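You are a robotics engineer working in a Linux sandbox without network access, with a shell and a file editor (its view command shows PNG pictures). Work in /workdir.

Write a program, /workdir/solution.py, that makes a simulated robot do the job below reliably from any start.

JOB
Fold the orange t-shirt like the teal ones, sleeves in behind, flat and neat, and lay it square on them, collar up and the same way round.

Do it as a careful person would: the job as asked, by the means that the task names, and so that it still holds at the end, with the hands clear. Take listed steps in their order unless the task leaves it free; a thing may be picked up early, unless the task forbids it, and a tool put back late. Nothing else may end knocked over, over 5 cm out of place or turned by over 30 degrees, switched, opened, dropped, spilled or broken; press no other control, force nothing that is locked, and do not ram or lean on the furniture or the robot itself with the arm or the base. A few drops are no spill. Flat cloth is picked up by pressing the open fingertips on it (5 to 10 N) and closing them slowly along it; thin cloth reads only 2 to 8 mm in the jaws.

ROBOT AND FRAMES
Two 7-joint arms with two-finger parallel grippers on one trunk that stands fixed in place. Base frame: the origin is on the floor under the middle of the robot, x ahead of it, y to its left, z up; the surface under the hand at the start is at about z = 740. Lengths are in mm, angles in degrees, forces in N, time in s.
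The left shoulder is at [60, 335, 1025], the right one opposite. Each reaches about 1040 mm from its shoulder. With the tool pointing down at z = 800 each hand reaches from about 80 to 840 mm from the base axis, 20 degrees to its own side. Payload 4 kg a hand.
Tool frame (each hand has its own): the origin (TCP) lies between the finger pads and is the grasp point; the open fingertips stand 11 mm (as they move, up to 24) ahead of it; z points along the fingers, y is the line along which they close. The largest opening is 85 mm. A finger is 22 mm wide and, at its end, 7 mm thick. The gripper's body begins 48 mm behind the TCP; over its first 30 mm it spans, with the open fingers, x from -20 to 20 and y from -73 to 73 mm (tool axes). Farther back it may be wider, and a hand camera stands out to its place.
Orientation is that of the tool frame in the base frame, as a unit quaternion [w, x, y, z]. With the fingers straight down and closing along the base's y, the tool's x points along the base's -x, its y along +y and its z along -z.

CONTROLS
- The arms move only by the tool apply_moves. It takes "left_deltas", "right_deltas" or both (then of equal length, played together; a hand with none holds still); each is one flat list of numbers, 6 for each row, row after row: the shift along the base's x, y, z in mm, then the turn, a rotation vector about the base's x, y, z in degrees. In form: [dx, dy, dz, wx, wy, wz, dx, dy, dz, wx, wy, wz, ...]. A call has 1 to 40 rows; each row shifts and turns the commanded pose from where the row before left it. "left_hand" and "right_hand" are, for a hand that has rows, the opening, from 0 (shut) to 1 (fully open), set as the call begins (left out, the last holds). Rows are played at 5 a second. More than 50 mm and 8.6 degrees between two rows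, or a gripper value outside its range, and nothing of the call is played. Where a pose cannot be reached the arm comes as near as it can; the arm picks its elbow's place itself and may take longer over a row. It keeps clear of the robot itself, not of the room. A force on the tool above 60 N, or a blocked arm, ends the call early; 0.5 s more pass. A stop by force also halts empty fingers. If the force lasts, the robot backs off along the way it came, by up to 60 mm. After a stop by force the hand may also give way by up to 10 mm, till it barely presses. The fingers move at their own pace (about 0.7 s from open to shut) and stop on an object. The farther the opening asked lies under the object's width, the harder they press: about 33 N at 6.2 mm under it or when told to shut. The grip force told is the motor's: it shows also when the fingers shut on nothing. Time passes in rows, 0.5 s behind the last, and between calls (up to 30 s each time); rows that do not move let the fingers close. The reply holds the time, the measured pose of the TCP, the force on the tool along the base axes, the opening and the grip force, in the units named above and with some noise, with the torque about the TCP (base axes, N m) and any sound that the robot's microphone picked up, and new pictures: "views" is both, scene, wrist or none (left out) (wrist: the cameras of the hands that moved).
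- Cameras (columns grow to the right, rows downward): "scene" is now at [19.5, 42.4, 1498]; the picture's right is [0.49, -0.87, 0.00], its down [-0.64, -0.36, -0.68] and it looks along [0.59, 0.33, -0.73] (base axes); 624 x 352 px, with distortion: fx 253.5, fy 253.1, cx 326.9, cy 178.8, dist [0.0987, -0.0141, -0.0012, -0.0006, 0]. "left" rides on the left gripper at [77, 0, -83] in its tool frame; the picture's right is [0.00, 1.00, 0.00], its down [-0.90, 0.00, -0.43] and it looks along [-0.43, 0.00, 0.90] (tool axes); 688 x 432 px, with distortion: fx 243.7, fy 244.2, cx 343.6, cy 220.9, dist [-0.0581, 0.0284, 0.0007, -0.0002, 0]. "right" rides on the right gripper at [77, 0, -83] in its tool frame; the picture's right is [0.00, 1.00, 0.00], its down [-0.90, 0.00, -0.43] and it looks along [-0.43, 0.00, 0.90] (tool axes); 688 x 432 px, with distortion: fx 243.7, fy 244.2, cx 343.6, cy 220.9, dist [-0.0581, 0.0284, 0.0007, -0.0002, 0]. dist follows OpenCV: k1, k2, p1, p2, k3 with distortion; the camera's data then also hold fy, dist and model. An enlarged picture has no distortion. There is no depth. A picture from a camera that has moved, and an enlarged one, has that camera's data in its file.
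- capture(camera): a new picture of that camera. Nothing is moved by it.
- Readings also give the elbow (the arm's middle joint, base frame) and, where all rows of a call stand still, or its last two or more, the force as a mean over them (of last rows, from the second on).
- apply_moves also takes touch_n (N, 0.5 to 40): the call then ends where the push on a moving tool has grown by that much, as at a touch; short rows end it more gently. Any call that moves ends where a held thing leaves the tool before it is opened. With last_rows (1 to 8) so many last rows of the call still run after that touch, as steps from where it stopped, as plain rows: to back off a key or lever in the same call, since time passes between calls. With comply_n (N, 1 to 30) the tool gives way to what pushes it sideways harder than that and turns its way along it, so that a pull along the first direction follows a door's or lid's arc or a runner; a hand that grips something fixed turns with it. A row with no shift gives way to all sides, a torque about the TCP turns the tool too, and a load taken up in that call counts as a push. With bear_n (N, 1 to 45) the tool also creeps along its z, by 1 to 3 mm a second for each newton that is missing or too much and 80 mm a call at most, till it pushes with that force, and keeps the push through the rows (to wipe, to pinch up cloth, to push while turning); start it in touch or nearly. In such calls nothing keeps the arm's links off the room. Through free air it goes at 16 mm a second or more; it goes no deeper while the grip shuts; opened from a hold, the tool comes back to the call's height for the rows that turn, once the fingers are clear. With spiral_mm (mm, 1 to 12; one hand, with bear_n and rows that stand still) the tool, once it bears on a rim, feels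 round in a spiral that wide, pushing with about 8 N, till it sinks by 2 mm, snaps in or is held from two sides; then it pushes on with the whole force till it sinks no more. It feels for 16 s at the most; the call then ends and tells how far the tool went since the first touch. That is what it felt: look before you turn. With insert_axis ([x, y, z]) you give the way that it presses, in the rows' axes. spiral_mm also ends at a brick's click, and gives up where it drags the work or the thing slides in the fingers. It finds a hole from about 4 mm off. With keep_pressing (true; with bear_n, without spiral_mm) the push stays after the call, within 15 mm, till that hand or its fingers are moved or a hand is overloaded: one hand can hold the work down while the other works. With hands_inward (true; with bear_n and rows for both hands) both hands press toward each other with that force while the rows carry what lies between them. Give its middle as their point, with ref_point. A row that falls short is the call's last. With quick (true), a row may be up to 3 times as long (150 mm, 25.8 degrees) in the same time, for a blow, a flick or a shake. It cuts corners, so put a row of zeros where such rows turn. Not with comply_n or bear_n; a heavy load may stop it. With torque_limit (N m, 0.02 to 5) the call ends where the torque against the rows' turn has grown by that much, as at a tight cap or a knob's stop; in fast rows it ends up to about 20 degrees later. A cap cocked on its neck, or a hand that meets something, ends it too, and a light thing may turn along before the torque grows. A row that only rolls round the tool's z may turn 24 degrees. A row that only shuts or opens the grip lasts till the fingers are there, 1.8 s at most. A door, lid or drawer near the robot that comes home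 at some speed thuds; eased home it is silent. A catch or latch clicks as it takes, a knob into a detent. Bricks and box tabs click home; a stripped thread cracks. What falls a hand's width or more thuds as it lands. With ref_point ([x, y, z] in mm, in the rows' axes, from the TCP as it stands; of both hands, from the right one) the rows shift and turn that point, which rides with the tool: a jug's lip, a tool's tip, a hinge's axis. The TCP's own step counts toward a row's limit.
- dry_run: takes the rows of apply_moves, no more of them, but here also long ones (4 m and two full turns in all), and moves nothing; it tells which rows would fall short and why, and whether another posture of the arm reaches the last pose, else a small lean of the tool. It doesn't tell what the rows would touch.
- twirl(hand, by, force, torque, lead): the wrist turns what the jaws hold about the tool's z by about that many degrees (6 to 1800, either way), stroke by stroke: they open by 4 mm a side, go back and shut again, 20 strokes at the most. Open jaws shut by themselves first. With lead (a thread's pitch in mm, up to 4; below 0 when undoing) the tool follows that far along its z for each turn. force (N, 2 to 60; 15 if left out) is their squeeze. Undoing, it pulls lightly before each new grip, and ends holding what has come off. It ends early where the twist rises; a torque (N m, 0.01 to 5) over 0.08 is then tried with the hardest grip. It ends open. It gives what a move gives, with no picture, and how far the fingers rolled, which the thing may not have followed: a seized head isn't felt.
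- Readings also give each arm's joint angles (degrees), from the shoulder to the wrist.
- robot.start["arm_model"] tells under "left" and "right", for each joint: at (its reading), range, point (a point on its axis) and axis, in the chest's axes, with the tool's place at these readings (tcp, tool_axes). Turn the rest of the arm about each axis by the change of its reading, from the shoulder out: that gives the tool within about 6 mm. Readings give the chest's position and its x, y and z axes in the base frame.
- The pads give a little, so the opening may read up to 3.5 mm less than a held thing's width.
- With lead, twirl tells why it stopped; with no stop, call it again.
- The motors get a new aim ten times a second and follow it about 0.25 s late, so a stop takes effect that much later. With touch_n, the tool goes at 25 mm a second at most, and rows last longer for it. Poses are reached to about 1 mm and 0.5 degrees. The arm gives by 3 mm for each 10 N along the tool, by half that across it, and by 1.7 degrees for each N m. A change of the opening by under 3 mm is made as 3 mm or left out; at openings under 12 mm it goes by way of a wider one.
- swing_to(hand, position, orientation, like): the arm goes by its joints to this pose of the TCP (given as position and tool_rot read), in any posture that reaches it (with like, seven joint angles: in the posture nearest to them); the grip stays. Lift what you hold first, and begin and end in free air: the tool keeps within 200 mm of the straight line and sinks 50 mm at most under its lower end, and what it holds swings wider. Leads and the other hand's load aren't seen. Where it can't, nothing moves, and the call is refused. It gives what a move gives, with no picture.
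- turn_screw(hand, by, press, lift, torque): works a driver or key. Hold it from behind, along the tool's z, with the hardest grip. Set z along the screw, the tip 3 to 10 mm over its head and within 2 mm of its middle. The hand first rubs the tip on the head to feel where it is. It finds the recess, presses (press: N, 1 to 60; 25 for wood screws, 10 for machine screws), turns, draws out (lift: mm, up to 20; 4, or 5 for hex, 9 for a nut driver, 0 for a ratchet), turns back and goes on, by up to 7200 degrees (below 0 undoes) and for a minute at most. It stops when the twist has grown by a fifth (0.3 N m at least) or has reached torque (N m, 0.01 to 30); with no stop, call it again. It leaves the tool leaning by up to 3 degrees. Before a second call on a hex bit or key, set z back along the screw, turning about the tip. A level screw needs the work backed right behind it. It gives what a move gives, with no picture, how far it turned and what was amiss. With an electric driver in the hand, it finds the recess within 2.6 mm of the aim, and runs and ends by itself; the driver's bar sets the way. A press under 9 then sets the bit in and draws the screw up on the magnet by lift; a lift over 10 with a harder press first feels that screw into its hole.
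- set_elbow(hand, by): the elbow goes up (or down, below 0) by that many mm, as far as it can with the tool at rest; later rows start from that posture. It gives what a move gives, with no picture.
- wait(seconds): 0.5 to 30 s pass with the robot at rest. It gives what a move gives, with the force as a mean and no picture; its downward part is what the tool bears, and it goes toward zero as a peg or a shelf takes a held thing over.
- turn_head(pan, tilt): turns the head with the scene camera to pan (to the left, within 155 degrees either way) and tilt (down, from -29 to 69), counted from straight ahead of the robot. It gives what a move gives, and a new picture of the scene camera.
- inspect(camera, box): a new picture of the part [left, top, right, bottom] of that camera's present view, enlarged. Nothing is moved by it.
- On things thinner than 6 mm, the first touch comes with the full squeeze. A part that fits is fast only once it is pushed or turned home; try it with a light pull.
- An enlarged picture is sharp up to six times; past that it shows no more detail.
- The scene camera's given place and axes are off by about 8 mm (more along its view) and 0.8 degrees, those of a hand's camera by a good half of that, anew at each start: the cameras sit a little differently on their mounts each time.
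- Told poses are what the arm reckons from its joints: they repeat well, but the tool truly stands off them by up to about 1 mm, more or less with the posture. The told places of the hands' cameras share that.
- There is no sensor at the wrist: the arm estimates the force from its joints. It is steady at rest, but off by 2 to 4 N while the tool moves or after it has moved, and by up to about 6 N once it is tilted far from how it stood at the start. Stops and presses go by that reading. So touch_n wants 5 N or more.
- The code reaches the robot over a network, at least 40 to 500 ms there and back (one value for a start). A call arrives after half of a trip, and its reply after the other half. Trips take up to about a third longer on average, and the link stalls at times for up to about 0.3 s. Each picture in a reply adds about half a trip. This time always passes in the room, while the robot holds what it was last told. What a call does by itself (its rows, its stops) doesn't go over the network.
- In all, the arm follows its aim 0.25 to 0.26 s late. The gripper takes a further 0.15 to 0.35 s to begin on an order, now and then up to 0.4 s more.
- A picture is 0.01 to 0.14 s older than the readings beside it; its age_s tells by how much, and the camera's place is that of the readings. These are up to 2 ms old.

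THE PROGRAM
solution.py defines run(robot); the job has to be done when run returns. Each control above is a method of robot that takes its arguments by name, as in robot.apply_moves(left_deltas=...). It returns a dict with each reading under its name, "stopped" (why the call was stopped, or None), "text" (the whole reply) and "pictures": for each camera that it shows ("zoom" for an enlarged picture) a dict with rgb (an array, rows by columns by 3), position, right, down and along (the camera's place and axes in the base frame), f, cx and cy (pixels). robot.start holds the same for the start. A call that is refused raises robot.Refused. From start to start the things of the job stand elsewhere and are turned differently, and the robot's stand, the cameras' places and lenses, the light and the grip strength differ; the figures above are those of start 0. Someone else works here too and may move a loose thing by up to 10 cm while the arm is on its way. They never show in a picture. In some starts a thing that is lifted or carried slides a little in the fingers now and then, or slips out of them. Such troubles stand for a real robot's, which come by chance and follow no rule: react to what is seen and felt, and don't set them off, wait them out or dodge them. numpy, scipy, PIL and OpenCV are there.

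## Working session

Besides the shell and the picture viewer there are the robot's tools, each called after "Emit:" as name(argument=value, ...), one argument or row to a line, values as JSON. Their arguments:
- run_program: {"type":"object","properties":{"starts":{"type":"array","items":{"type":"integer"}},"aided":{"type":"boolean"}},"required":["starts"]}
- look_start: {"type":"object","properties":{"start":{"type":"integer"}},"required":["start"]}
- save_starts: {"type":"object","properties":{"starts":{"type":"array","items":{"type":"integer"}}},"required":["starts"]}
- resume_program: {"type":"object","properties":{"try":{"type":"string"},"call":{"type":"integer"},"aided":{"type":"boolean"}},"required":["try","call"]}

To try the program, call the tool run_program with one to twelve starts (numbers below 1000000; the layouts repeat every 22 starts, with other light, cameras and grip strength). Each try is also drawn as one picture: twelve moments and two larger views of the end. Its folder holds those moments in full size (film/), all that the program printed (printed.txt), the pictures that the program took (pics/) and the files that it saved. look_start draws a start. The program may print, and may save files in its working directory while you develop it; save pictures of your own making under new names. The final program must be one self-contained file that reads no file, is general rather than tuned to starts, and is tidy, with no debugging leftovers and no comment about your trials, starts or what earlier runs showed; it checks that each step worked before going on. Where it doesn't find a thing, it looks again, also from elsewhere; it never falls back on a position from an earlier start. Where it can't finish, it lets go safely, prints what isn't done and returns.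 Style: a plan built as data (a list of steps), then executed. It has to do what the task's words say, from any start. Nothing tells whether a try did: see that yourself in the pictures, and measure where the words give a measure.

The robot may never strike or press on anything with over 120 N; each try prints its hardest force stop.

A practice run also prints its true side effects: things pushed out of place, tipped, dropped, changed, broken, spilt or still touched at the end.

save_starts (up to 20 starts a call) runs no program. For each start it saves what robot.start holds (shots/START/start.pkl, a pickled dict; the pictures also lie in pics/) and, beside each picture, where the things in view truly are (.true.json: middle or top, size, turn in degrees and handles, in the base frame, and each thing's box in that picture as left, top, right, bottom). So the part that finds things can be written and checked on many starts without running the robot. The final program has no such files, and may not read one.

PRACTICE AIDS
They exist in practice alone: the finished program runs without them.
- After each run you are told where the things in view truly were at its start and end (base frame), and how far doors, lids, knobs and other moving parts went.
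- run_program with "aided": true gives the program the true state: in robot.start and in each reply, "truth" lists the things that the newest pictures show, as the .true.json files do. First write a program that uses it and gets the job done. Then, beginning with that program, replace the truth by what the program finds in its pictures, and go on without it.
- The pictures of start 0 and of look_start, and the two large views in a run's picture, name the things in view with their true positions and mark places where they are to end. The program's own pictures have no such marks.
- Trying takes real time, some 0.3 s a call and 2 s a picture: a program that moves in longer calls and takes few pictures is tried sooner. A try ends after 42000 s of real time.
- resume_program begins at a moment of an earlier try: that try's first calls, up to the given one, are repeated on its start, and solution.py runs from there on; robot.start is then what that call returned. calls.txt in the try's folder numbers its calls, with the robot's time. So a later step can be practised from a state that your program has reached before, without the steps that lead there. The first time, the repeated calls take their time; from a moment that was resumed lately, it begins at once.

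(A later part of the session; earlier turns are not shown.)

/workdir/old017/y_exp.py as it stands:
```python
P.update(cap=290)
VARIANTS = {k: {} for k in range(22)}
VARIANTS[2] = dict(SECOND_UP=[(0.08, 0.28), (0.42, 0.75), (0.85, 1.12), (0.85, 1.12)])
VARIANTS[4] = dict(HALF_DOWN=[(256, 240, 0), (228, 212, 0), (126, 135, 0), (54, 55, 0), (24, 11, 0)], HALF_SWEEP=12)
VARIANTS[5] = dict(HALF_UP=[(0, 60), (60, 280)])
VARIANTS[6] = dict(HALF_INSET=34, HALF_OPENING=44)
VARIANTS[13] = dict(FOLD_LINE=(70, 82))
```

```bash
cd /workdir && cat src/f_job.py src/h_run.py src/y_exp.py
```

```text
# ---------------------------------------------------------------- looking and taking hold

class Job:
    """The robot and what it knows of the table, the pile and the shirt."""

    def __init__(self, robot):
        self.robot, self.arms = robot, Arms(robot)
        self.mounts = {camera: np.zeros(6) for camera in ("scene",) + HANDS}
        self.table = self.pile = self.pile_height = None
        self.teal = self.shirt = None  # the latest sightings
        self.frame, self.folded = None, ()  # the spread shirt's frame, and which of its sides are folded
        self.slid = np.zeros(2)  # how far the robot has pushed the pile from its place
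        self.tries = Counter()

    def views(self, reading):
        return [View(camera, picture, self.mounts[camera]) for camera, picture in reading["pictures"].items()]

    def aside(self, hand, places):
        """A pose in which a hand waits, clear of these places."""
        out = max(SIDE[hand] * place[1] for place in places) + 350
        end = (SIDE[hand] * self.table.corners()[:, 1]).max()
        place = np.array([380, SIDE[hand] * max(350, min(out, end))])
        return pose_at(hand, place, 300, bearing(hand, place))

    def go(self, poses, **options):
        """Bring hands to poses; a hand with none waits aside."""
        self.arms.travel({hand: poses[hand] if hand in poses else self.aside(hand, poses.values()) for hand in HANDS},
                         **options)

    def view_over(self, place, distance, yaw=None):
        """A picture from the nearer hand, held over a place."""
        hand = nearer_hand(place)
        toward = bearing(hand, place)
        yaw = toward if yaw is None else toward + wrap(yaw - toward, 180)
        nearer = np.array([0, 25, 50, 100])[:, None]
        tips = lifted(place - (70 - 0.07 * distance) * unit(yaw), 0) - (distance - nearer)[..., None] * pointing(LEANS)
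        cost = length(LEANS) + nearer / 3 + 1000 * ~posture(hand, tips, LEANS)[2]
        best = np.unravel_index(cost.argmin(), cost.shape)
        self.go({hand: np.r_[tips[best], yaw, LEANS[best[1]]]})
        return self.views(self.robot.capture(camera=hand))[0]

    def enlarged(self, sighting):
        view = sighting.view
        pixels = view.project(sighting.outline, sighting.z)
        box = np.r_[np.maximum(pixels.min(0) - 20, 0), np.minimum(pixels.max(0) + 20, view.rgb.shape[1::-1])]
        reply = self.robot.inspect(camera=view.camera, box=box.astype(int).tolist())
        view = View(view.camera, reply["pictures"]["zoom"], self.mounts[view.camera])
        return Sighting(view, sighting.colour, sighting.centre, sighting.z, self.table)

    def look(self, colour, near, height, distance, yaw=None):
        """Map a cloth from above, moving the camera until all of it is in view."""
        for more in (0, 50, 100):
            sighting = Sighting(self.view_over(near, distance + more, yaw), colour, near, TABLE_Z + height, self.table)
            if sighting.open_edge.all():
                return self.enlarged(sighting)
            near = Box.around(sighting.outline).origin
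        raise Setback(f"the {colour} cloth is not in full view")

    def look_at_shirt(self, near, distance=530, yaw=None):
        on_pile = self.pile.outside(near) < 0
        self.shirt = self.look("orange", near, self.pile_height + 16 if on_pile else 4, distance, yaw)
        if not on_pile:
            self.follow_pile(self.views(self.robot.capture(camera="scene")), 0.75)

    def look_at_pile(self, near):
        teal = self.look("teal", near, 0.7 * (self.pile_height or 0), 330)
        self.teal, self.pile = teal, pile_box(teal)

    def follow_pile(self, views, least_shown):
        """Whether these views show that the pile has moved since it was measured; if so, notes where to."""
        (shift, turn), measured = self.teal.drift(views, least_shown), pile_box(self.teal)
        moved = length(shift) > 15 or abs(turn) > 6
        if moved:
            self.pile = Box(measured.origin + shift, measured.angle + turn, measured.size)
        return moved

    def spot(self, colour, views):
        """The middle of the cloth of this colour on the table, if the views show any."""
        places = np.concatenate([view.locate(np.argwhere(morph(view.colours()[colour], cv2.MORPH_OPEN, 2))[:, ::-1],
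                                             TABLE_Z + 25) for view in views])
        places = places[self.table.outside(places) < 0]
        return np.median(places, 0) if len(places) > 200 else None

    def search(self, colour):
        """Look over the table from the head and both hands, then also to the sides, until the cloth shows."""
        for pan in (0, 35, -35):
            self.robot.turn_head(pan=pan, tilt=56)
            self.go({hand: overlooking(hand, pan) for hand in HANDS}, views="both")
            place = self.spot(colour, self.views(self.arms.reading))
            if place is not None:
                return place
        raise Setback(f"no {colour} cloth is to be seen on the table")

    def hover_over(self, sighting, pinches, height):
        """Bring the hands over their places on a cloth and see that it still lies as seen; gives the poses there."""
        poses, cost = pinch_poses(pinches)
        if cost >= 1000:
            raise Setback(f"the {sighting.colour} cloth cannot be reached there")
        self.go({hand: shifted(hand, pose, up=height) for hand, pose in poses.items()}, views="wrist")
        shift, turn = sighting.drift(self.views(self.arms.reading))
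        if length(shift) > 14 or abs(turn) > 4:
            raise Setback(f"the {sighting.colour} cloth no longer lies where it was seen")
        return poses

    def take(self, pinches, opening, thickness=3, hover=70, force=7, thinnest=0.8):
        """Pinch the shirt, a second time where too little was caught; gives the poses."""
        arms, poses = self.arms, self.hover_over(self.shirt, pinches, hover)
        arms.pinch(poses, opening, thickness, force)
        thin = [hand for hand in poses if arms.width(hand) < thinnest]
        if thin:
            arms.grip(thin, opening)
            arms.move({hand: [raised(poses[hand], thickness + 20)] for hand in thin})
            arms.pinch({hand: poses[hand] for hand in thin}, opening + 12, thickness, force + 2)
        arms.check_hold(poses)
        return poses


def overlooking(hand, pan=0):
    """A pose from which a hand's camera sees much of the table."""
    return pose_at(hand, [476, 380 * SIDE[hand] + 3 * pan], 437, pan, 15 * unit(pan))


def find_table(job):
    """Measure the table, and learn from its edges how the cameras sit on their mounts."""
    arms = job.arms
    views = job.views(job.robot.start)
    yaws = {hand: arms.pose(hand)[3] for hand in HANDS}
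    arms.move({hand: [pose_at(hand, [430, 330 * SIDE[hand]], 386, share * yaws[hand]) for share in (1, 0.5, 0.5)]
               for hand in HANDS}, pace=2.5, views="wrist")
    views += job.views(arms.reading)
    arms.move({hand: 2 * [overlooking(hand)] for hand in HANDS}, pace=2.5, views="wrist")
    views += job.views(arms.reading)
    for pan in (0, 25, -25):
        views += job.views(job.robot.turn_head(pan=pan, tilt=56))
        table = table_outline(views[-1])
        if table is not None:
            job.table, job.mounts = calibrate(views, table)
            return
    raise Setback("the table is not in view")


def find_pile(job):
    """Measure the pile; its height comes from seeing the print on it from two places."""
    if job.table is None:
        find_table(job)
    job.look_at_pile(job.search("teal"))
    first, hand = job.teal, job.teal.view.camera
    job.go({hand: shifted(hand, job.arms.pose(hand), (0, -150 * SIDE[hand]))})
    view = job.views(job.robot.capture(camera=hand))[0]
    second = job.enlarged(Sighting(view, "teal", first.centre, first.z, job.table))
    if len(second.print) < 0.8 * len(first.print):
        raise Setback("the pile is not in full view")
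    heights = np.arange(150.0)
    a, b = (seen.view.locate(seen.view.project(seen.print.mean(0), seen.z), TABLE_Z + heights[:, None])
            for seen in (first, second))
    height = heights[length(a - b).argmin()] + COLLAR_RISE
    job.teal = Sighting(first.view, "teal", first.centre, TABLE_Z + 0.7 * height, job.table)
    job.pile, job.pile_height = pile_box(job.teal), height


def find_shirt(job):
    job.look_at_shirt(job.search("orange"), 440)


# ---------------------------------------------------------------- checks

def within_reach(job):
    shirt, tips = job.shirt, farthest_tips(job.shirt)
    if tips is None or job.pile.outside(shirt.outline).min() < 0 or job.table.outside(shirt.outline).max() > -3:
        return False
    pinches = [tip_pinch(tip, shirt.centre) for tip in tips]
    return all(job.pile.outside(pinch.place) > 40 for pinch in pinches) and handed(pinches)[1] < 1000


def hem_is_free(job):
    pairs = free_pairs(job.shirt)
    return "hem" in pairs and not (len(pairs) > 1 and face_down(job.shirt))


def lies_smooth(job, choices, tolerance, print_share):
    """Whether the shirt lies print up with one of these choices of sides folded; if so, notes how."""
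    if len(job.shirt.print) < print_share * PRINT.size.prod() / CELL ** 2:
        return False
    for sides in choices:
        frame, departure = match_outline(job.shirt, folded_outline(sides))
        if departure < tolerance:
            job.frame, job.folded = frame, sides
            return True
    return False


def is_strip(job):
    return lies_smooth(job, [(-1, 1)], 18, 0.62)


def lies_on_pile(job):
    """Whether the shirt is a rectangle of the pile's size, square on it, with its print where theirs is."""
    shirt, pile = job.shirt, job.pile
    if pile.outside(shirt.outline).max() > 20 or len(shirt.print) < 0.5 * len(job.teal.print):
        return False
    own, squared = Box.around(shirt.outline), Box.around(shirt.outline, pile.angle)
    teal = morph(shirt.view.sample(shirt.view.colours()["teal"], shirt.places, job.teal.z) > 0.5, cv2.MORPH_OPEN, 2)
    chest = squared.local(shirt.print.mean(0))
    return bool(np.abs(squared.size - pile.size).max() < 22 and abs(wrap(own.angle - pile.angle, 90)) < 9
                and squared.outside(shirt.places[teal]).max(initial=0) < 22 and shirt.area > 0.8 * own.size.prod()
                and abs(collar_offset(shirt, squared)) < 18 and abs(chest[0]) < 35 and -50 < chest[1] < -5)


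# ---------------------------------------------------------------- the plan

@dataclass(frozen=True)
class Step:
    aim: str
    do: Callable
    done: Callable


SHAKE_OUT = Step("bring the shirt clear of the pile and within reach of both hands", shake_out, within_reach)
PLAN = [
    Step("find the table and the pile", find_pile, lambda job: job.pile_height is not None),
    Step("find the orange shirt", find_shirt, lambda job: job.shirt is not None),
    SHAKE_OUT,
    Step("open it out", open_out, hem_is_free),
    Step("lay it flat, print up", lay_by_hem, lambda job: lies_smooth(job, [()], 30, 0.36)),
    Step("fold one side in behind", fold_first_side, lambda job: lies_smooth(job, [(-1,), (1,)], 26, 0.5)),
    Step("fold the other side in behind", fold_second_side, is_strip),
    Step("have the pile within reach of both hands", slide_pile_near,
         lambda job: reach_needed(job, job.pile) <= TIP_REACH and is_strip(job)),
    Step("fold the shirt in half and lay it square on the pile", fold_onto_pile, lies_on_pile),
    Step("leave the pile in its place", slide_pile_back, lambda job: length(job.slid) < 25 and lies_on_pile(job)),
]
TIME_LIMIT, STEP_TIME, MOST_STEPS, MOST_TRIES = 1500, 45, 60, 4


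def steps_left(job):
    """The steps after the last one whose aim holds in the latest pictures."""
    judged = len(PLAN) if job.shirt else 1
    return PLAN[next((k for k in range(judged, 0, -1) if PLAN[k - 1].done(job)), 0):]


def let_go(job):
    """Put down whatever the hands hold without dropping it, and draw them back."""
    arms = job.arms
    aloft = [hand for hand in HANDS if arms.holds(hand) and arms.pose(hand)[2] > TABLE_Z + 70]
    if aloft:
        hand = max(aloft, key=lambda hand: SIDE[hand] * arms.pose(hand)[1])
        with contextlib.suppress(Setback, job.robot.Refused):
            arms.grip([OTHER[hand]], 40)
            trail(job, hand)
            return
        with contextlib.suppress(Setback, job.robot.Refused):
            arms.move({hand: [shifted(hand, arms.pose(hand), up=TABLE_Z + 110 - arms.pose(hand)[2])]})
    with contextlib.suppress(Setback, job.robot.Refused):
        if min(arms.width(hand) for hand in HANDS) < FULL_OPENING - 10:
            arms.release(HANDS, 30)


def run(robot):
    job, left = Job(robot), PLAN
    for _ in range(MOST_STEPS):
        if not left or job.arms.reading["t"] + STEP_TIME * len(left) > TIME_LIMIT:
            break
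        step = SHAKE_OUT if job.shirt and job.tries[left[0]] >= MOST_TRIES else left[0]
        if step is SHAKE_OUT:
            job.tries.clear()
        job.tries[step] += 1
        print(f"Step: {step.aim}")
        try:
            step.do(job)
        except (Setback, robot.Refused) as setback:
            print(f"  Setback: {setback}")
            let_go(job)
            job.shirt = None
        left = steps_left(job)
    with contextlib.suppress(Setback, robot.Refused):
        job.arms.travel({hand: overlooking(hand) for hand in HANDS})
    print("Not done: " + "; ".join(step.aim for step in left) if left else "Done: the shirt lies folded on the pile.")
P.update(cap=290)
VARIANTS = {k: dict(HALF_GRIP=38) for k in (19, 4, 1)}
VARIANTS[13] = dict(HALF_OPENING=44)
VARIANTS[2] = dict(TAUT=0)
```

```bash
cd /workdir && ls runs/020_start22 && tail -30 runs/020_start22/log.txt | cut -c1-400; echo; cat runs/020_start22/printed.txt | tail -20 | cut -c1-600
```

```text
calls.txt
film
film.png
log.txt
look01.pkl
look02.pkl
look03.pkl
look04.pkl
look05.pkl
look06.pkl
look07.pkl
look08.pkl
look09.pkl
pics
printed.txt
solution.py
== shake_out
#116 [3357s t=278.8] mv5 l:[611,116,152,-29,0,0] F[-2,-2,-2] w85.2 j3=-0 e-4 r:[380,-350,300,-3,0,0] F[0,0,-1] w85.2 j3=-19 e-5 
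#117 [3361s t=280.7] mv2 l:[610,116,149,-29,0,0] F[-2,-1,0] w85.2 j3=-0 e-5 r:[380,-351,300,-3,0,0] F[1,1,-1] w85.2 j3=-18 e-6 
drift orange [0. 4.] 0.0
#118 [3369s t=282.7] mv4 l:[610,117,7,-30,0,0] F[-1,-1,0] w30.4 j3=-0 e-6 
#119 [3385s t=284.0] mv3 bear_n l:[611,116,1,-30,0,0] F[-2,2,8] w30.8 j3=-1 e-6 
#120 [3428s t=286.7] mv1 bear_n l:[612,116,2,-29,0,0] F[-1,1,8] w4.0 j3=-1 e-6 
#121 [3535s t=295.8] mv40 l:[479,198,102,-25,0,0] F[0,1,0] w4.0 j3=-1 e-6 r:[380,-349,300,-3,0,0] F[1,0,0] w85.2 j3=-18 e-6 
#122 [3557s t=297.7] mv4 l:[480,81,4,-39,0,0] F[-1,2,3] w4.0 j3=-4 e-17 r:[380,-349,300,-3,0,0] F[0,0,1] w85.2 j3=-18 e-6 
#123 [3587s t=300.5] mv1 l:[480,80,5,-39,0,0] F[-1,0,0] w26.0 j3=-4 e-17 
#124 [3596s t=301.8] mv2 l:[479,81,81,-39,0,0] F[-2,-1,-1] w26.0 j3=-5 e-17 
#125 [3599s t=304.2] mv8 l:[299,340,524,1,16,0] F[0,-1,-1] w85.2 j3=10 e-44 r:[380,-350,300,-3,0,0] F[2,0,1] w85.2 j3=-18 e-6 
#126 [3600s t=305.3] mv2 l:[300,340,523,0,16,0] F[-2,-1,1] w85.2 j3=10 e-40 r:[380,-350,300,-3,0,0] F[2,-1,0] w85.2 j3=-18 e-6 
LOOK 9 orange [465.5 283.4] 49232.0 0 {'name': 'orange t-shirt', 'centre': [463.0, 288.0, 759.0], 'corners': [[392.0, 439.0, 754.0], [468.0, 82.0, 751.0], [494.0, 76.0, 744.0], [507.0, 478.0, 754.0]], 'top_z': 800.0, 'own_corners': [[407.0, 436.0, 748.0], [468.0, 481.0, 742.0], [488.0, 363.0, 779.0], [419.0, 265.0, 768.0]], 'lies_open': 0.33, 'neck': [513.0, 125.0, 742.0]}
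drift teal [0. 0.] 0
free [] False
PRINT Step: open it out
== open_out
Traceback (most recent call last):
  File "solution.py", line 1658, in run
    try: _run(robot)
         ~~~~^^^^^^^
  File "solution.py", line 1541, in run
    step.do(job)
    ~~~~~~~^^^^^
  File "solution.py", line 1610, in do
    if job.arms.reading["t"] > P.get("cap", 9999): raise Halt("time cap")
                                                   ^^^^^^^^^^^^^^^^^^^^^^
<run_path>.Halt: time cap


t 305.3 real 3604 open hem first second onto_pile !(a move ended early (stopped in row 15 (right hand)) ?shirt shake Halt('time cap')
```

```bash
cd /workdir && cat src/x_dev.py; cat tools/costs.py; cat tools/off.py; cat tools/ends.py
```

```text
# ---- DEV layer
import time, json, traceback, pickle, sys
np.set_printoptions(precision=1, suppress=True, linewidth=250, legacy="1.25")
T0 = time.time(); STEP = [""]; JOB = []; P = {}; LOOKS = []; GHOST = {}
def log(*a):
    with open("log.txt", "a") as f: _print(*a, file=f)
_print = print
def print(*a): log("PRINT", *a)
def astray(a, h):
    p = a.pose(h); w = posture(h, p[:3], p[4:])[1]
    return (np.array(a.reading[h + "_elbow"]) - SHOULDER[h])[:2] @ unit(bearing(h, w) - 90 * SIDE[h])
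class Halt(Exception): pass
class Spy:
    def __init__(s, robot):
        s.r = robot; s.start = robot.start; s.Refused = robot.Refused; s.n = 0; s.orange = None; s.teal = None; s.last = robot.start; s.note(robot.start)
    def note(s, r):
        for t in r.get("truth") or []:
            if "orange" in t["name"]: s.orange = t
        teal = [t for t in r.get("truth") or [] if "teal" in t["name"]]
        if teal: s.teal = teal
        if "left_position" in r: s.last = r
    def __getattr__(s, name):
        def call(**kw):
            s.n += 1
            if P.get("ghost"): ghost_before(s, kw)
            elif name == "apply_moves" and "views" not in kw and min(s.last[h + "_gripper_width"] for h in HANDS) < 20 and "left_hand" not in kw and "right_hand" not in kw: kw["views"] = "both"
            try: r = getattr(s.r, name)(**kw)
            except s.Refused as e:
                log("REFUSED", name, e); raise
            if P.get("ghost"): ghost_after(r)
            s.note(r); text = ""
            if "left_position" in r and name not in ("capture", "inspect"):
                a = Arms(s); a.reading = r
                text = " ".join(f"{h[0]}:{np.round(a.pose(h) - [0, 0, 740, 0, 0, 0]).astype(int).tolist()} F{np.round(r[h + '_contact_force']).astype(int).tolist()} w{r[h + '_gripper_width']} j3={r[h + '_joint angles'][2]:.0f} e{astray(a, h):.0f}".replace(", ", ",") for h in HANDS if h + "_deltas" in kw or kw.get("hand") == h)
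            rows = len(kw.get("left_deltas") or kw.get("right_deltas") or []) // 6
            if name not in ("capture", "inspect"): log(f"#{s.n} [{time.time() - T0:.0f}s t={r.get('t')}] {name.replace('apply_moves', 'mv')}{rows or ''}", *[k for k in ("bear_n", "touch_n") if k in kw], text, r.get("stopped") or "",
                *[f"{k[:20]}: {str(v)[:110]}" for k, v in r.items() if (len(k) > 22 or "sound" in k) and "allow" not in k])
            return r
        return call
def record(job, s, tag=None):
    rec = dict(step=tag or STEP[0], colour=s.colour, n=job.robot.n, cam=s.view.camera, zoom=dict(s.view.picture), pose=job.arms.pose(s.view.camera), mounts=job.mounts, near=s.centre, truth=job.robot.orange, teal=job.robot.teal, z=s.z,
               frame=job.frame and (job.frame.origin, job.frame.angle), pile=job.pile and (job.pile.origin, job.pile.angle, job.pile.size), table=(job.table.origin, job.table.angle, job.table.size))
    LOOKS.append(1); pickle.dump(rec, open(f"look{len(LOOKS):02d}.pkl", "wb"))
    log("LOOK", len(LOOKS), s.colour, s.centre, s.area, len(s.print), job.robot.orange if s.colour == "orange" else job.robot.teal)
def hook(owner, name, after):
    f = owner[name] if isinstance(owner, dict) else getattr(owner, name)
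    def g(*a, **k):
        r = f(*a, **k); after(r, *a, **k); return r
    owner.__setitem__(name, g) if isinstance(owner, dict) else setattr(owner, name, g)
hook(Job, "__init__", lambda r, job, robot: JOB.insert(0, job))
hook(Job, "look", lambda s, job, *a, **k: record(job, s))
hook(Sighting, "drift", lambda r, s, *v: log("drift", s.colour, *r))
hook(globals(), "plan_laying", lambda r, *a: log("site", r.site.origin.round(), r.site.angle, r.angle, "%.1f" % r.cost))
hook(globals(), "plan_first_side", lambda r, job, side, hands: setattr(r, "side", side))
hook(globals(), "match_outline", lambda r, s, o: r[1] < 45 and log("CHECK", np.ptp(o[:, 0]).round(), round(r[1]), len(s.print), r[0].local(s.print.mean(0))))
hook(globals(), "free_pairs", lambda r, s: log("free", list(r), s.area >= 65000 and (round(fit_shirt(s).misfit, 2), face_down(s))))
hook(globals(), "pinch_poses", lambda r, p: sys._getframe(2).f_code.co_name == "take" and log("pinch cost %.1f" % r[1]))
def named(step):
    def do(job):
        STEP[0] = step.do.__name__; log("==", STEP[0])
        if job.arms.reading["t"] > P.get("cap", 9999): raise Halt("time cap")
        TRACE.append(STEP[0].replace("fold_", "").replace("_side", "").replace("_out", "").replace("lay_by_", "").replace("find_", "?"))
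        try: step.do(job)
        except Setback as e: TRACE.append(f"!({str(e)[:50]})"); raise
        if STEP[0] == "find_pile": 
            k = int(length(np.array(PILES) - job.pile.origin).argmin()); P.update(VARIANTS.get(k, {})); globals().update({k: v for k, v in P.items() if k.isupper()})
            log("PILE", job.table, job.pile, job.pile_height); log("VARIANT", k, P)
        if STEP[0] in AFTER: AFTER[STEP[0]](job)
    return replace(step, do=do)
TRACE = []; AFTER = {}
_k = PLAN.index(SHAKE_OUT); PLAN = [named(s) for s in PLAN]; SHAKE_OUT = PLAN[_k]
# ghost cloth
def ghost_before(spy, kw):
    kw.pop("bear_n", None)
    if kw.pop("touch_n", None):
        kw.pop("last_rows"); n = max(int(((445 if STEP[0] == "open_out" else 290) - JOB[0].arms.span()) / 10), 1)
        for h in HANDS: kw[h + "_deltas"] = kw[h + "_deltas"][:6 * n]
def ghost_after(r):
    for h in HANDS:
        if r.get(h + "_gripper_width", 9) < 4: r[h + "_gripper_width"] = 4.5
    for cam, p in r.get("pictures", {}).items() if GHOST else ():
        cam = GHOST["cam"] = GHOST["cam"] if cam == "zoom" else cam
        v = View(cam, p, JOB[0].mounts[cam]); im = v.rgb.copy(); c = v.colours()
        if c["bare"].any(): im[morph(hull(largest(c["orange"])), cv2.MORPH_DILATE, 6)] = np.median(im[c["bare"]], 0)
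        for poly, col in ((GHOST["poly"], (200, 140, 30)), (GHOST["print"], (60, 80, 150))): cv2.fillPoly(im, [np.int32(v.project(along_outline(poly, 10), GHOST["z"]))], col)
        p["rgb"] = im
def install_ghost():
    las, move = Job.look_at_shirt, Arms.move
    def look_at_shirt(job, near, distance=530, yaw=None):
        k, side = STEP[0], getattr(sys._getframe(1).f_locals.get("plan"), "side", 1)
        if k != "find_shirt":
            F, poly, pr = {"open_out": (yaw, np.minimum(SHIRT, [999, 300]) * [1, -1] + [0, 150], np.minimum(PRINT.corners(), [999, 295]) * [1, -1] + [0, 150]),
                "shake_out": (0, [(0, -230), (100, 70), (40, 250), (-70, 150)], [(0, 0), (9, 0), (9, 9)]),
                "lay_by_hem": (yaw, SHIRT - [0, 220], PRINT.corners() - [0, 220]),
                "fold_first_side": ((yaw or 0) - 90 * side, folded_outline([side]) + [70 * side, -210], PRINT.corners() + [70 * side, -210]),
                "fold_second_side": ((yaw or 0) - 90, folded_outline([-1, 1]) * [1.05, 1] - [0, 215], PRINT.corners() - [0, 215]),
                "fold_onto_pile": (yaw, [(-95, -112), (95, -112), (95, 112), (-95, 112)], PRINT.corners() - [0, 325])}[k.replace("slide_pile_back", "fold_onto_pile")]
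            F = Frame(np.array(near), F); GHOST.update(poly=F.world(poly), print=F.world(pr), z=798 if "pile" in k else 744, cam="left")
        las(job, near, distance, yaw)
    def clamp(arms, ways, *a, **k):
        pile = JOB[0].pile
        return move(arms, {h: [p if pile and (pile.outside(p[:2]) < 20 or "slide" in STEP[0]) else np.maximum(p, [-9e3, -9e3, TABLE_Z + 90, -9e3, -9e3, -9e3]) for p in w] for h, w in ways.items()}, *a, **k)
    Job.look_at_shirt = look_at_shirt
    if P["ghost"] == 1: Arms.move = clamp
_run = run
def run(robot):
    robot = Spy(robot); GHOST.clear(); TRACE.clear()
    if P.get("ghost") and not P.get("installed"): install_ghost(); P["installed"] = 1
    try: _run(robot)
    except Exception as e:
        log(traceback.format_exc()); TRACE.append(repr(e)[:100])
    _print("t", robot.last["t"], "real", int(time.time() - T0), *TRACE[2:])
PILES = [(637,-76),(373,-551),(393,-397),(614,-637),(443,-260),(563,-445),(539,-402),(573,-489),(568,-392),(610,-425),(457,-376),(569,-14),(504,-421),(368,-247),(399,-553),(521,-217),(500,-735),(398,-464),(546,-364),(551,-333),(608,85),(495,-429)]
VARIANTS = {}
"""cost parts of the first-side plans on recorded looks"""
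exec(open('/workdir/tools/looks.py').read().split("if __name__")[0])
def job_of(r):
    j=types.SimpleNamespace(table=Box(np.array(r['table'][0]),r['table'][1],np.array(r['table'][2])),pile=Box(np.array(r['pile'][0]),r['pile'][1],np.array(r['pile'][2])),pile_height=43)
    j.shirt=Sighting(r['zview'],'orange',r['near'],r['z'],j.table); return j
if __name__=='__main__':
  for d in sys.argv[1:]:
    r=[r for r in recs(d) if r['step']=='lay_by_hem'][0]; j=job_of(r); lies_smooth(j,[()],40,0.3); print(d,j.frame)
    for side in (-1,1):
      for hands in (HANDS,HANDS[::-1]):
        keep={}; pl=S.plan_laying
        def spy(*a): keep['a']=a; return pl(*a)
        S.plan_laying=spy; p=plan_first_side(j,side,hands); S.plan_laying=pl
        if p.cost>500: continue
        pinches,sites,half,drop,way,rough,exact,drag=keep['a']; k=np.argmin(length(sites.origin-p.site.origin)+abs(sites.angle-p.site.angle))
        po,c=pinch_poses(p.pinches); e=exact(p.site)
        print(' ',side,hands[0],p.site.origin.round(),p.site.angle,'total %.1f tight %.1f rough %.1f pinch %.1f exact %.1f track %.1f'%(p.cost,sites.cost[k],rough[k],c,e,p.cost-sites.cost[k]-rough[k]-c-e),[v[3:].round() for v in po.values()])
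import sys,glob,time,os,json,pickle
sys.path.insert(0,'/workdir/tools')
from geo import load
from mont import mont
import types
S=types.ModuleType('S'); sys.modules['S']=S
exec(compile(''.join(open(f).read() for f in sorted(glob.glob('/workdir/src/[a-w]_*.py'))),'/workdir/view/all.py','exec'),S.__dict__)
open('/workdir/view/all.py','w').write(''.join(open(f).read() for f in sorted(glob.glob('/workdir/src/[a-w]_*.py'))))
globals().update({k:v for k,v in S.__dict__.items() if not k.startswith('__')})
np.set_printoptions(precision=1,suppress=True,linewidth=200)
def V(p,m=None,cam=None):
    cam=cam or p[:-4].split('_')[-1]
    return View(cam,load(p),np.zeros(6) if m is None else m[cam])
def show(s,z=744,half=330,scale=1.0,frame=None,marks=(),tips=True,outline=True,angle=0,centre=None,polys=(),gain=1.0):
    """ortho picture of a sighting; `angle` (base heading) is up"""
    F=Frame(np.array(s.centre if centre is None else centre,float),angle); res=2/scale
    st=np.arange(-half,half,res); xy=F.world(np.stack(np.meshgrid(st,-st),-1))
    im=np.ascontiguousarray(np.clip(s.view.sample(s.view.rgb,xy,z)*gain,0,255).astype(np.uint8)[:,:,::-1])
    px=lambda p:np.int32(np.round((F.local(p)*[1,-1]+half)/res))
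    if outline: cv2.polylines(im,[px(s.outline)],True,(255,0,0),1)
    if tips:
        for t in s.tips():
            cv2.line(im,tuple(px(t.place)),tuple(px(t.place+22*unit(t.inward))),(0,0,0),1); cv2.putText(im,'%d'%(100*t.cover),tuple(px(t.place-18*unit(t.inward))+[-8,4]),0,0.35,(0,0,0),1)
    if frame is not None: cv2.polylines(im,[px(frame.world(S.SHIRT))],True,(0,160,0),1)
    for p in polys: cv2.polylines(im,[px(p)],True,(255,0,255),1)
    for k,m in enumerate(marks): cv2.circle(im,tuple(px(np.array(m[:2]))),3,[(0,0,255),(0,0,255),(255,0,255),(255,0,255),(0,255,0)][k%5],-1)
    return im

BIG=Box(np.zeros(2),0,np.array([9000.,9000]))
def Sighting(view,colour,near,z=744,table=BIG): return S.Sighting(view,colour,near,z,table)
"""looks over the pile"""
exec(open('/workdir/tools/looks.py').read().split("if __name")[0])
ims=[];L=[]
for d in sorted((os.path.basename(p) for a in sys.argv[1:] for p in glob.glob(f'/workdir/runs/{a}*')),key=lambda d:int(d.split('start')[1])):
  for r in recs(d):
    T=Box(np.array(r['pile'][0]),r['pile'][1],np.array([189,229.]))
    if T.outside(r['near'])>0 or r['step']=='find_shirt': continue
    s=Sighting(r['zview'],'orange',r['near'],798); o=T.local(s.outline); b=Box.around(s.outline); t=r['truth']
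    w=[int(np.ptp(o[np.abs(o[:,1]-y)<4,0])) for y in (o[:,1].min()+25,0,70)]
    print(d[9:],r['path'][-6:-4],o.min(0).round(),o.max(0).round(),'size',np.sort(b.size).round(),w,'turn %.0f fill %.2f'%(wrap(b.angle-T.angle,90),s.area/b.size.prod()),'print',len(s.print),T.local(s.print.mean(0)).round() if len(s.print) else '',t and (t['top_z'],T.local(np.array(t['own_corners']+[t['neck']])[:,:2])[:,0].round()))
    ims.append(show(s,798,150,2.2,angle=T.angle,centre=T.origin,polys=[T.corners()],tips=False,outline=False,gain=1.25)); L.append(d.split('start')[1]+' '+r['path'][-6:-4])
mont(ims,min(5,len(ims)),'/workdir/view/b.png',1,L)
```

```bash
cd /workdir && grep -n "== fold_onto_pile" runs/020_start22/log.txt; sed -n '/== fold_onto_pile/,/== find_shirt/p' runs/020_start22/log.txt | cut -c1-420; grep PILE runs/020_start22/log.txt
```

```text
111:== fold_onto_pile
== fold_onto_pile
#87 [2289s t=201.9] mv5 l:[379,351,300,3,0,0] F[0,-1,1] w85.2 j3=-42 e-17 r:[593,-95,329,24,0,-1] F[0,-1,0] w85.2 j3=29 e42 
#88 [2292s t=203.1] mv2 l:[380,350,300,3,0,0] F[1,1,-1] w85.2 j3=-42 e-17 r:[593,-95,330,24,0,0] F[1,0,0] w85.2 j3=29 e43 
LOOK 7 teal [632.8 -76.3] 37188.0 1277 [{'name': 'folded teal t-shirt', 'centre': [637.0, -75.0, 771.0], 'size': [189.0, 229.0, 21.0], 'yaw': -66.0, 'tilt': 0, 'foot_top_z': [761.0, 782.0]}, {'name': 'folded teal t-shirt', 'centre': [644.0, -69.0, 750.0], 'size': [189.0, 229.0, 21.0], 'yaw': -68.0, 'tilt': 0, 'foot_top_z': [738.0, 762.0]}]
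#91 [2305s t=208.2] mv8 l:[787,381,126,5,8,-6] F[-1,0,-1] w85.2 j3=-34 e-53 r:[508,301,126,15,36,18] F[1,0,2] w85.2 j3=42 e113 
#92 [2315s t=213.1] swing_to r:[508,301,126,15,36,18] F[0,0,0] w85.2 j3=2 e-1 
#93 [2320s t=215.2] mv3 l:[685,351,71,5,-8,-1] F[-1,-1,1] w85.2 j3=-32 e-68 r:[609,331,77,16,36,18] F[1,0,1] w85.2 j3=-4 e-15 
drift orange [-4.  0.] 0.0
#94 [2346s t=217.8] mv3 l:[684,352,8,5,-8,-1] F[1,0,0] w50.4 j3=-30 e-71 r:[610,330,12,16,35,10] F[1,0,2] w50.0 j3=-5 e-14 
#95 [2372s t=218.9] mv2 bear_n l:[684,352,1,5,-8,-1] F[0,0,6] w50.4 j3=-30 e-71 r:[615,332,8,15,35,10] F[1,0,4] w50.4 j3=-5 e-14 
#96 [2477s t=222.2] mv1 bear_n l:[686,351,4,5,-7,0] F[-2,0,10] w7.6 j3=-30 e-72 r:[620,333,10,15,35,10] F[0,-3,10] w6.0 j3=-5 e-13 
#97 [2574s t=225.1] mv10 l:[683,353,273,5,-1,0] F[0,1,0] w6.8 j3=-32 e-50 r:[608,329,277,16,36,20] F[1,0,1] w5.6 j3=-11 e-22 
#98 [2725s t=230.5] mv21 l:[751,24,295,104,20,-8] F[-1,1,1] w6.4 j3=-15 e-25 r:[785,-46,299,115,12,44] F[1,0,1] w5.2 j3=-68 e-84 
drift teal [0. 0.] 0.0
#99 [2859s t=234.5] mv17 l:[577,-57,121,104,14,-2] F[-1,1,0] w6.4 j3=-12 e-36 r:[613,-124,126,116,-3,38] F[0,0,1] w5.2 j3=-67 e-190 stopped in row 15 (right hand): the arm was blocked (upper arm on something outside); the commanded pose is now the measured one the right upper arm :  stopped in row 15 (r: the arm was blocked (upper arm on something outside); the commanded pose is now the measured one
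#100 [2981s t=238.2] mv9 l:[621,-39,172,105,8,-5] F[-1,0,0] w6.4 j3=-16 e-39 r:[654,-106,175,115,-8,36] F[0,-1,1] w5.2 j3=-65 e-138  the right upper arm : 
PRINT   Setback: a move ended early (stopped in row 15 (right hand): the arm was blocked (upper arm on something outside); the commanded pose is now the measured one)
#101 [3028s t=239.9] mv1 l:[621,-39,171,105,8,-5] F[-1,0,0] w40.4 j3=-16 e-39 
#102 [3198s t=248.7] mv40 l:[380,884,300,193,0,4] F[-3,0,2] w40.4 j3=13 e14 r:[683,416,538,143,42,62] F[1,0,2] w4.8 j3=-57 e-11  right hand out of re: row 36 (row 36: joint 4 at its end (1 is at the shoulder); short by 33.0 mm and 3.0 degrees)
#103 [3266s t=253.3] mv16 l:[380,884,300,193,0,4] F[0,0,-1] w40.4 j3=13 e14 r:[452,15,79,138,3,2] F[1,0,0] w4.4 j3=-51 e-159 
#104 [3295s t=255.3] mv1 r:[452,16,109,138,3,2] F[1,0,-1] w4.4 j3=-53 e-156 
#105 [3318s t=257.1] mv1 l:[380,884,300,193,0,4] F[-1,0,-1] w30.4 j3=13 e13 r:[452,16,109,138,3,2] F[1,0,0] w30.4 j3=-53 e-156 
#106 [3327s t=258.2] mv2 l:[379,882,379,193,0,12] F[0,-1,-2] w30.4 j3=15 e14 r:[450,15,187,138,3,2] F[0,-1,-1] w30.4 j3=-58 e-151 
PRINT Step: find the orange shirt
== find_shirt
PILE Box(origin=array([650.9, 348.5]), angle=89.89367873101678, size=array([ 700.2, 1201.4])) Box(origin=array([635.6, -75.4]), angle=24.899181365966797, size=array([186.7, 228.8])) 45.0
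```

```bash
cd /workdir && for d in runs/019_start* runs/018_start* runs/017_start*; do k=$(grep -m1 VARIANT $d/log.txt | cut -c1-12); n=${d##*start}; echo $d $((n%22)); done | awk '$2==0 || $2==11 || $2==20'; sed -n '/== fold_first_side/,$p' runs/020_start55/log.txt | cut -c1-300 | head -60
```

```text
runs/019_start33 11
runs/019_start42 20
runs/017_start0 0
runs/017_start11 11
runs/017_start20 20
== fold_first_side
site [ 644. -453.] 165.0 75.0 1056.7
site [ 462. -499.] 75.0 165.0 1129.0
site [ 410. -418.] 0.0 90.0 35.9
site [ 594. -272.] -120.0 150.0 120.9
#64 [1772s t=140.1] mv10 l:[709,-276,126,-11,43,-9] F[2,-2,-1] w85.1 j3=-1 e-7 r:[316,-288,125,1,-8,0] F[1,1,1] w85.1 j3=-11 e-18 
#65 [1775s t=141.1] mv2 l:[711,-278,88,-11,44,-9] F[1,0,4] w85.1 j3=-1 e-7 r:[317,-287,71,1,-8,0] F[0,1,1] w85.1 j3=-10 e-24 
drift orange [0. 0.] 0.0
#66 [1792s t=143.1] mv3 l:[710,-275,9,-11,43,-8] F[3,-2,7] w38.0 j3=1 e-3 r:[317,-288,5,1,-8,0] F[0,0,1] w38.3 j3=-6 e-25 
#67 [1818s t=144.6] mv2 bear_n l:[711,-276,9,-11,43,-8] F[2,-1,10] w38.3 j3=1 e-3 r:[316,-287,2,1,-8,0] F[1,0,8] w38.0 j3=-6 e-25 
#68 [1869s t=146.7] mv1 bear_n l:[713,-275,10,-11,44,-8] F[2,0,11] w4.0 j3=2 e-2 r:[317,-287,3,1,-8,-1] F[1,1,8] w3.3 j3=-6 e-23 
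#69 [1930s t=149.4] mv10 l:[645,-196,340,36,51,3] F[0,-2,-1] w3.6 j3=12 e17 r:[391,-504,343,49,-6,-6] F[1,1,0] w3.3 j3=-7 e-9 
#70 [2013s t=152.6] mv12 l:[831,-219,355,77,64,-16] F[1,-1,1] w3.3 j3=18 e24 r:[830,-617,352,89,32,-16] F[0,1,1] w3.3 j3=-12 e-20 
#71 [2106s t=156.3] mv14 l:[410,-218,16,77,32,24] F[2,0,1] w3.3 j3=15 e23 r:[410,-620,8,89,8,-4] F[1,1,1] w3.3 j3=-13 e-48 
#72 [2138s t=157.8] mv1 l:[410,-218,15,77,32,24] F[2,-1,0] w26.1 j3=15 e23 r:[410,-620,8,89,8,-4] F[0,0,0] w26.1 j3=-13 e-48 
#73 [2165s t=159.8] mv3 l:[394,-230,85,77,24,18] F[2,0,1] w26.1 j3=10 e12 r:[407,-617,85,89,8,-4] F[1,0,0] w26.1 j3=-20 e-55 
#74 [2177s t=165.9] mv14 l:[380,349,301,3,0,0] F[1,0,0] w85.1 j3=6 e1 r:[520,-389,429,0,0,-4] F[0,0,0] w85.1 j3=18 e24 
#75 [2180s t=167.6] mv2 l:[379,351,300,3,0,0] F[4,0,1] w85.1 j3=7 e1 r:[521,-388,429,0,0,-4] F[0,0,0] w85.1 j3=18 e23 
LOOK 5 orange [ 517.4 -419.8] 114212.0 1001 {'name': 'orange t-shirt', 'centre': [505.0, -433.0, 745.0], 'corners': [[729.0, -523.0, 751.0], [624.0, -205.0, 742.0], [375.0, -211.0, 742.0], [395.0, -627.0, 753.0]], 'top_z': 760.0, 'own_corners': [[624.0, -205.0, 742.0], [426.0, -208.0, 742.0], [535.0
drift teal [0. 0.] 0
CHECK 330.0 12 1001 [  5.8 301.5]
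PRINT Step: fold the other side in behind
== fold_second_side
#79 [2191s t=171.9] mv10 l:[546,-223,125,-88,4,-8] F[4,0,-2] w85.1 j3=-11 e-22 r:[568,-607,125,-88,0,0] F[0,0,0] w85.1 j3=33 e82 
#80 [2196s t=174.3] swing_to r:[568,-607,125,-88,0,0] F[1,0,1] w85.1 j3=2 e0 
#81 [2199s t=175.3] mv2 l:[545,-222,70,-88,4,-8] F[2,2,-2] w85.1 j3=-11 e-24 r:[567,-606,69,-89,0,0] F[1,0,1] w85.1 j3=2 e2 
drift orange [-4.  0.] 0.0
#82 [2217s t=177.2] mv3 l:[545,-222,6,-88,0,-8] F[2,1,-2] w38.0 j3=-12 e-27 r:[568,-607,4,-89,0,0] F[0,0,0] w38.0 j3=2 e3 
#83 [2237s t=178.2] mv2 bear_n l:[547,-224,3,-88,1,-8] F[2,1,6] w38.0 j3=-12 e-26 r:[568,-607,1,-89,0,0] F[-1,1,7] w38.3 j3=2 e3 
#84 [2306s t=181.2] mv1 bear_n l:[546,-225,4,-89,1,-9] F[2,0,6] w3.6 j3=-12 e-27 r:[569,-608,2,-88,0,0] F[0,1,7] w3.6 j3=2 e3 
#85 [2371s t=183.5] mv9 l:[398,-222,182,-88,0,-8] F[2,0,1] w3.6 j3=-14 e-35 r:[417,-613,185,-88,0,0] F[0,0,0] w3.6 j3=4 e5 
#86 [2470s t=187.4] mv12 l:[546,-220,10,-88,-4,-12] F[2,0,1] w3.3 j3=-14 e-29 r:[568,-610,8,-89,-8,0] F[0,1,1] w3.3 j3=3 e5 
#87 [2532s t=189.7] mv1 l:[546,-220,9,-88,-4,-12] F[1,1,0] w26.4 j3=-14 e-30 r:[568,-610,8,-89,-8,0] F[1,0,1] w26.1 j3=3 e5 
#88 [2550s t=190.7] mv2 l:[547,-213,86,-88,-4,-12] F[4,1,-1] w26.4 j3=-14 e-28 r:[572,-610,86,-89,-8,0] F[0,0,-1] w26.1 j3=4 e5 
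#89 [2559s t=195.1] mv11 l:[382,348,300,3,0,0] F[1,1,2] w85.1 j3=11 e2 r:[425,-421,331,2,0,0] F[0,0,0] w85.1 j3=-48 e-59 
#90 [2562s t=196.8] mv2 l:[378,351,300,3,0,0] F[3,2,0] w85.1 j3=12 e2 r:[425,-418,329,2,0,0] F[0,0,0] w85.1 j3=-48 e-59 
LOOK 6 orange [ 482.1 -420. ] 76992.0 1086 {'name': 'orange t-shirt', 'centre': [485.0, -436.0, 747.0], 'corners': [[580.0, -621.0, 756.0], [556.0, -202.0, 754.0], [385.0, -213.0, 742.0], [407.0, -629.0, 752.0]], 'top_z': 763.0, 'own_corners': [[485.0, -212.0, 742.0], [439.0, -211.0, 742.0], [543.0,
drift teal [0. 0.] 0
CHECK 174.0 6 1086 [  1.8 303. ]
PRINT Step: fold the shirt in half and lay it square on the pile
== fold_onto_pile
#94 [2574s t=200.1] mv5 l:[380,350,301,3,0,0] F[2,0,0] w85.1 j3=11 e2 r:[530,-40,331,32,0,0] F[0,1,1] w85.1 j3=-45 e-85 
#95 [2581s t=203.7] swing_to r:[530,-41,330,32,0,0] F[1,1,0] w85.1 j3=-0 e-4 
#96 [2583s t=204.7] mv2 l:[380,350,301,3,0,0] F[2,1,0] w85.1 j3=12 e2 r:[530,-38,330,32,0,0] F[1,1,1] w85.1 j3=-0 e-5 
LOOK 7 teal [572.  -12.4] 37316.0 1239 [{'name': 'folded teal t-shirt', 'centre': [569.0, -14.0, 771.0], 'size': [189.0, 229.0, 21.0], 'yaw': 114.0, 'tilt': 0, 'foot_top_z': [761.0, 782.0]}, {'name': 'folded teal t-shirt', 'centre': [561.0, -20.0, 750.0], 'size': [189.0, 229.0, 21.0], 'yaw': 111.0, 
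PRINT   Setback: the orange cloth cannot be reached there
PRINT Step: find the orange shirt
== find_shirt
#99 [2590s t=206.4] turn_head  
#100 [2596s t=208.9] mv5 l:[476,380,437,0,15,0] F[2,1,0] w85.1 j3=14 e4 r:[477,-379,436,0,15,0] F[0,0,0] w85.1 j3=13 e4 
#101 [2602s t=210.6] mv2 l:[476,380,437,0,15,0] F[1,0,-2] w85.1 j3=14 e4 r:[475,-382,439,0,15,0] F[0,0,0] w85.1 j3=14 e4 
#102 [2606s t=212.3] mv3 l:[380,350,300,3,0,0] F[0,0,0] w85.1 j3=11 e2 r:[437,-349,440,-2,0,0] F[0,0,1] w85.1 j3=12 e10 
#103 [2608s t=213.1] mv1 l:[380,350,300,3,0,0] F[0,0,0] w85.1 j3=11 e2 r:[437,-349,440,-2,0,0] F[0,0,1] w85.1 j3=12 e10 
LOOK 8 orange [ 481.7 -420.3] 76472.0 1059 {'name': 'orange t-shirt', 'centre': [485.0, -436.0, 747.0], 'corners': [[580.0, -621.0, 756.0], [556.0, -202.0, 754.0], [385.0, -213.0, 742.0], [407.0, -629.0, 752.0]], 'top_z': 763.0, 'own_corners': [[485.0, -212.0, 742.0], [439.0, -211.0, 742.0], [543.0,
drift teal [0. 0.] 0
CHECK 174.0 5 1059 [  2.1 303.3]
PRINT Step: fold the shirt in half and lay it square on the pile
== fold_onto_pile
#107 [2617s t=216.0] mv4 l:[381,350,300,3,0,0] F[2,0,-2] w85.1 j3=11 e2 r:[532,-40,331,32,0,0] F[1,0,0] w85.1 j3=0 e-4 
#108 [2621s t=217.7] mv2 l:[381,350,300,3,0,0] F[0,1,-1] w85.1 j3=11 e2 r:[529,-37,329,33,0,0] F[1,0,1] w84.8 j3=-0 e-4 
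```

```bash
cd /workdir && sed -n '97,101p' runs/020_start22/calls.txt | cut -c1-700; grep -n "^#99" runs/020_start22/log.txt; ls runs/020_start22/pics | tail -60 | tr '\n' ' '; sed -n '/== fold_onto_pile/,$p' runs/017_start0/log.txt | cut -c1-260
```

```text
97 225.1 s apply_moves
98 230.5 s apply_moves
99 234.5 s apply_moves
100 238.2 s apply_moves
101 239.9 s apply_moves
125:#99 [2859s t=234.5] mv17 l:[577,-57,121,104,14,-2] F[-1,1,0] w6.4 j3=-12 e-36 r:[613,-124,126,116,-3,38] F[0,0,1] w5.2 j3=-67 e-190 stopped in row 15 (right hand): the arm was blocked (upper arm on something outside); the commanded pose is now the measured one the right upper arm :  stopped in row 15 (r: the arm was blocked (upper arm on something outside); the commanded pose is now the measured one
114_scene.json 114_scene.png 115_left.json 115_left.png 115_right.json 115_right.png 115_scene.json 115_scene.png 117_left.json 117_left.png 117_right.json 117_right.png 117_scene.json 117_scene.png 118_left.json 118_left.png 118_right.json 118_right.png 118_scene.json 118_scene.png 119_right.json 119_right.png 119_scene.json 119_scene.png 122_scene.json 122_scene.png 124_left.json 124_left.png 124_right.json 124_right.png 124_scene.json 124_scene.png 128_left.json 128_left.png 129_zoom.json 129_zoom.png 130_scene.json 130_scene.png 132_left.json 132_left.png 132_right.json 132_right.png 136_left.json 136_left.png 136_right.json 136_right.png 136_scene.json 136_scene.png 137_left.json 137_left.png 137_right.json 137_right.png 137_scene.json 137_scene.png 142_left.json 142_left.png 143_zoom.json 143_zoom.png 144_scene.json 144_scene.png == fold_onto_pile
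#87 [2901s t=203.2] mv5 l:[380,350,300,3,0,0] F[1,-1,2] w85.1 j3=-42 e-14 r:[591,-94,330,24,0,0] F[-2,1,-1] w85.1 j3=28 e42 
#88 [2905s t=204.2] mv2 l:[380,350,300,3,0,0] F[1,-1,1] w85.1 j3=-42 e-17 r:[590,-95,330,24,0,0] F[-1,2,-1] w85.1 j3=28 e42 
LOOK 7 teal [630.9 -76.4] 37648.0 1287 [{'name': 'folded teal t-shirt', 'centre': [637.0, -76.0, 771.0], 'size': [189.0, 229.0, 21.0], 'yaw': -66.0, 'tilt': 0, 'foot_top_z': [761.0, 782.0]}, {'name': 'folded teal t-shirt', 'centre': [644.0, -69.0, 750.0], 'siz
pinch cost 6.8
#91 [2922s t=208.7] mv8 l:[768,351,126,3,4,0] F[-1,-1,0] w85.1 j3=-31 e-49 r:[486,280,125,14,27,19] F[-2,0,-2] w85.1 j3=32 e87 
#92 [2930s t=211.9] swing_to r:[486,280,125,14,27,19] F[-3,1,-2] w85.1 j3=1 e-2 
#93 [2936s t=214.0] mv3 l:[680,328,70,3,-4,0] F[-1,0,1] w85.1 j3=-32 e-81 r:[575,302,75,14,27,13] F[-1,0,-3] w85.1 j3=-2 e-9 
drift orange [-4.  4.] 0.0
#94 [2956s t=215.6] mv3 l:[679,328,6,3,-4,0] F[-1,0,2] w50.2 j3=-30 e-82 r:[575,302,11,14,27,7] F[0,2,-2] w50.5 j3=1 e-4 
#95 [2989s t=216.7] mv2 bear_n l:[680,329,3,3,-4,0] F[-1,0,4] w50.5 j3=-30 e-82 r:[579,304,6,14,27,7] F[-3,0,4] w50.5 j3=1 e-5 
#96 [3240s t=222.3] mv1 bear_n l:[681,330,5,3,-4,0] F[-1,0,8] w6.9 j3=-30 e-81 r:[582,306,9,14,28,7] F[-2,0,8] w5.9 j3=1 e-4 
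#97 [3318s t=225.1] mv10 l:[677,328,275,3,0,-6] F[-2,0,0] w5.9 j3=-35 e-58 r:[573,300,276,14,36,17] F[0,3,-2] w5.3 j3=2 e-2 
#98 [3458s t=230.4] mv21 l:[742,35,286,105,16,-12] F[-1,0,0] w5.0 j3=-18 e-30 r:[789,-63,289,115,16,28] F[-2,2,-1] w5.0 j3=-39 e-53 
drift teal [0. 0.] 0.0
#99 [3593s t=234.5] mv16 l:[535,-63,58,105,19,5] F[0,1,1] w5.0 j3=4 e8 r:[582,-160,61,115,6,34] F[-1,2,-1] w5.0 j3=-49 e-170 
#100 [3642s t=236.0] mv1 l:[535,-63,58,105,19,5] F[0,0,0] w29.7 j3=4 e7 r:[582,-160,61,115,6,34] F[-1,2,-1] w29.7 j3=-49 e-171 
#101 [3665s t=237.8] mv2 l:[526,-65,134,105,19,5] F[-1,2,-1] w30.0 j3=10 e22 r:[578,-177,133,115,6,34] F[-1,1,0] w29.7 j3=-54 e-167 
#102 [3675s t=242.5] mv13 l:[379,349,300,2,0,0] F[0,-1,0] w85.1 j3=-17 e-5 r:[593,-96,346,25,0,0] F[-2,0,-2] w85.1 j3=-13 e-23 
#103 [3678s t=243.5] mv2 l:[381,350,300,3,0,0] F[-1,-1,0] w85.1 j3=-17 e-5 r:[592,-96,345,25,0,0] F[-2,1,-1] w85.1 j3=-13 e-24 
LOOK 8 orange [636.5 -77.1] 39940.0 998 {'name': 'orange t-shirt', 'centre': [633.0, -80.0, 796.0], 'corners': [[516.0, -48.0, 806.0], [578.0, -183.0, 788.0], [761.0, -118.0, 809.0], [678.0, 49.0, 788.0]], 'top_z': 820.0, 'own_corners': [[704.0, -20.0, 787.0],
#106 [3687s t=246.8] mv5 l:[476,380,437,0,15,0] F[-2,0,1] w85.1 j3=-14 e-7 r:[477,-378,438,0,15,0] F[-2,0,0] w85.1 j3=-4 e-3 
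#107 [3689s t=247.8] mv2 l:[476,380,437,0,15,0] F[-2,0,1] w85.1 j3=-14 e-7 r:[476,-381,436,0,15,0] F[0,0,0] w85.1 j3=-4 e-3 
PRINT Done: the shirt lies folded on the pile.
```

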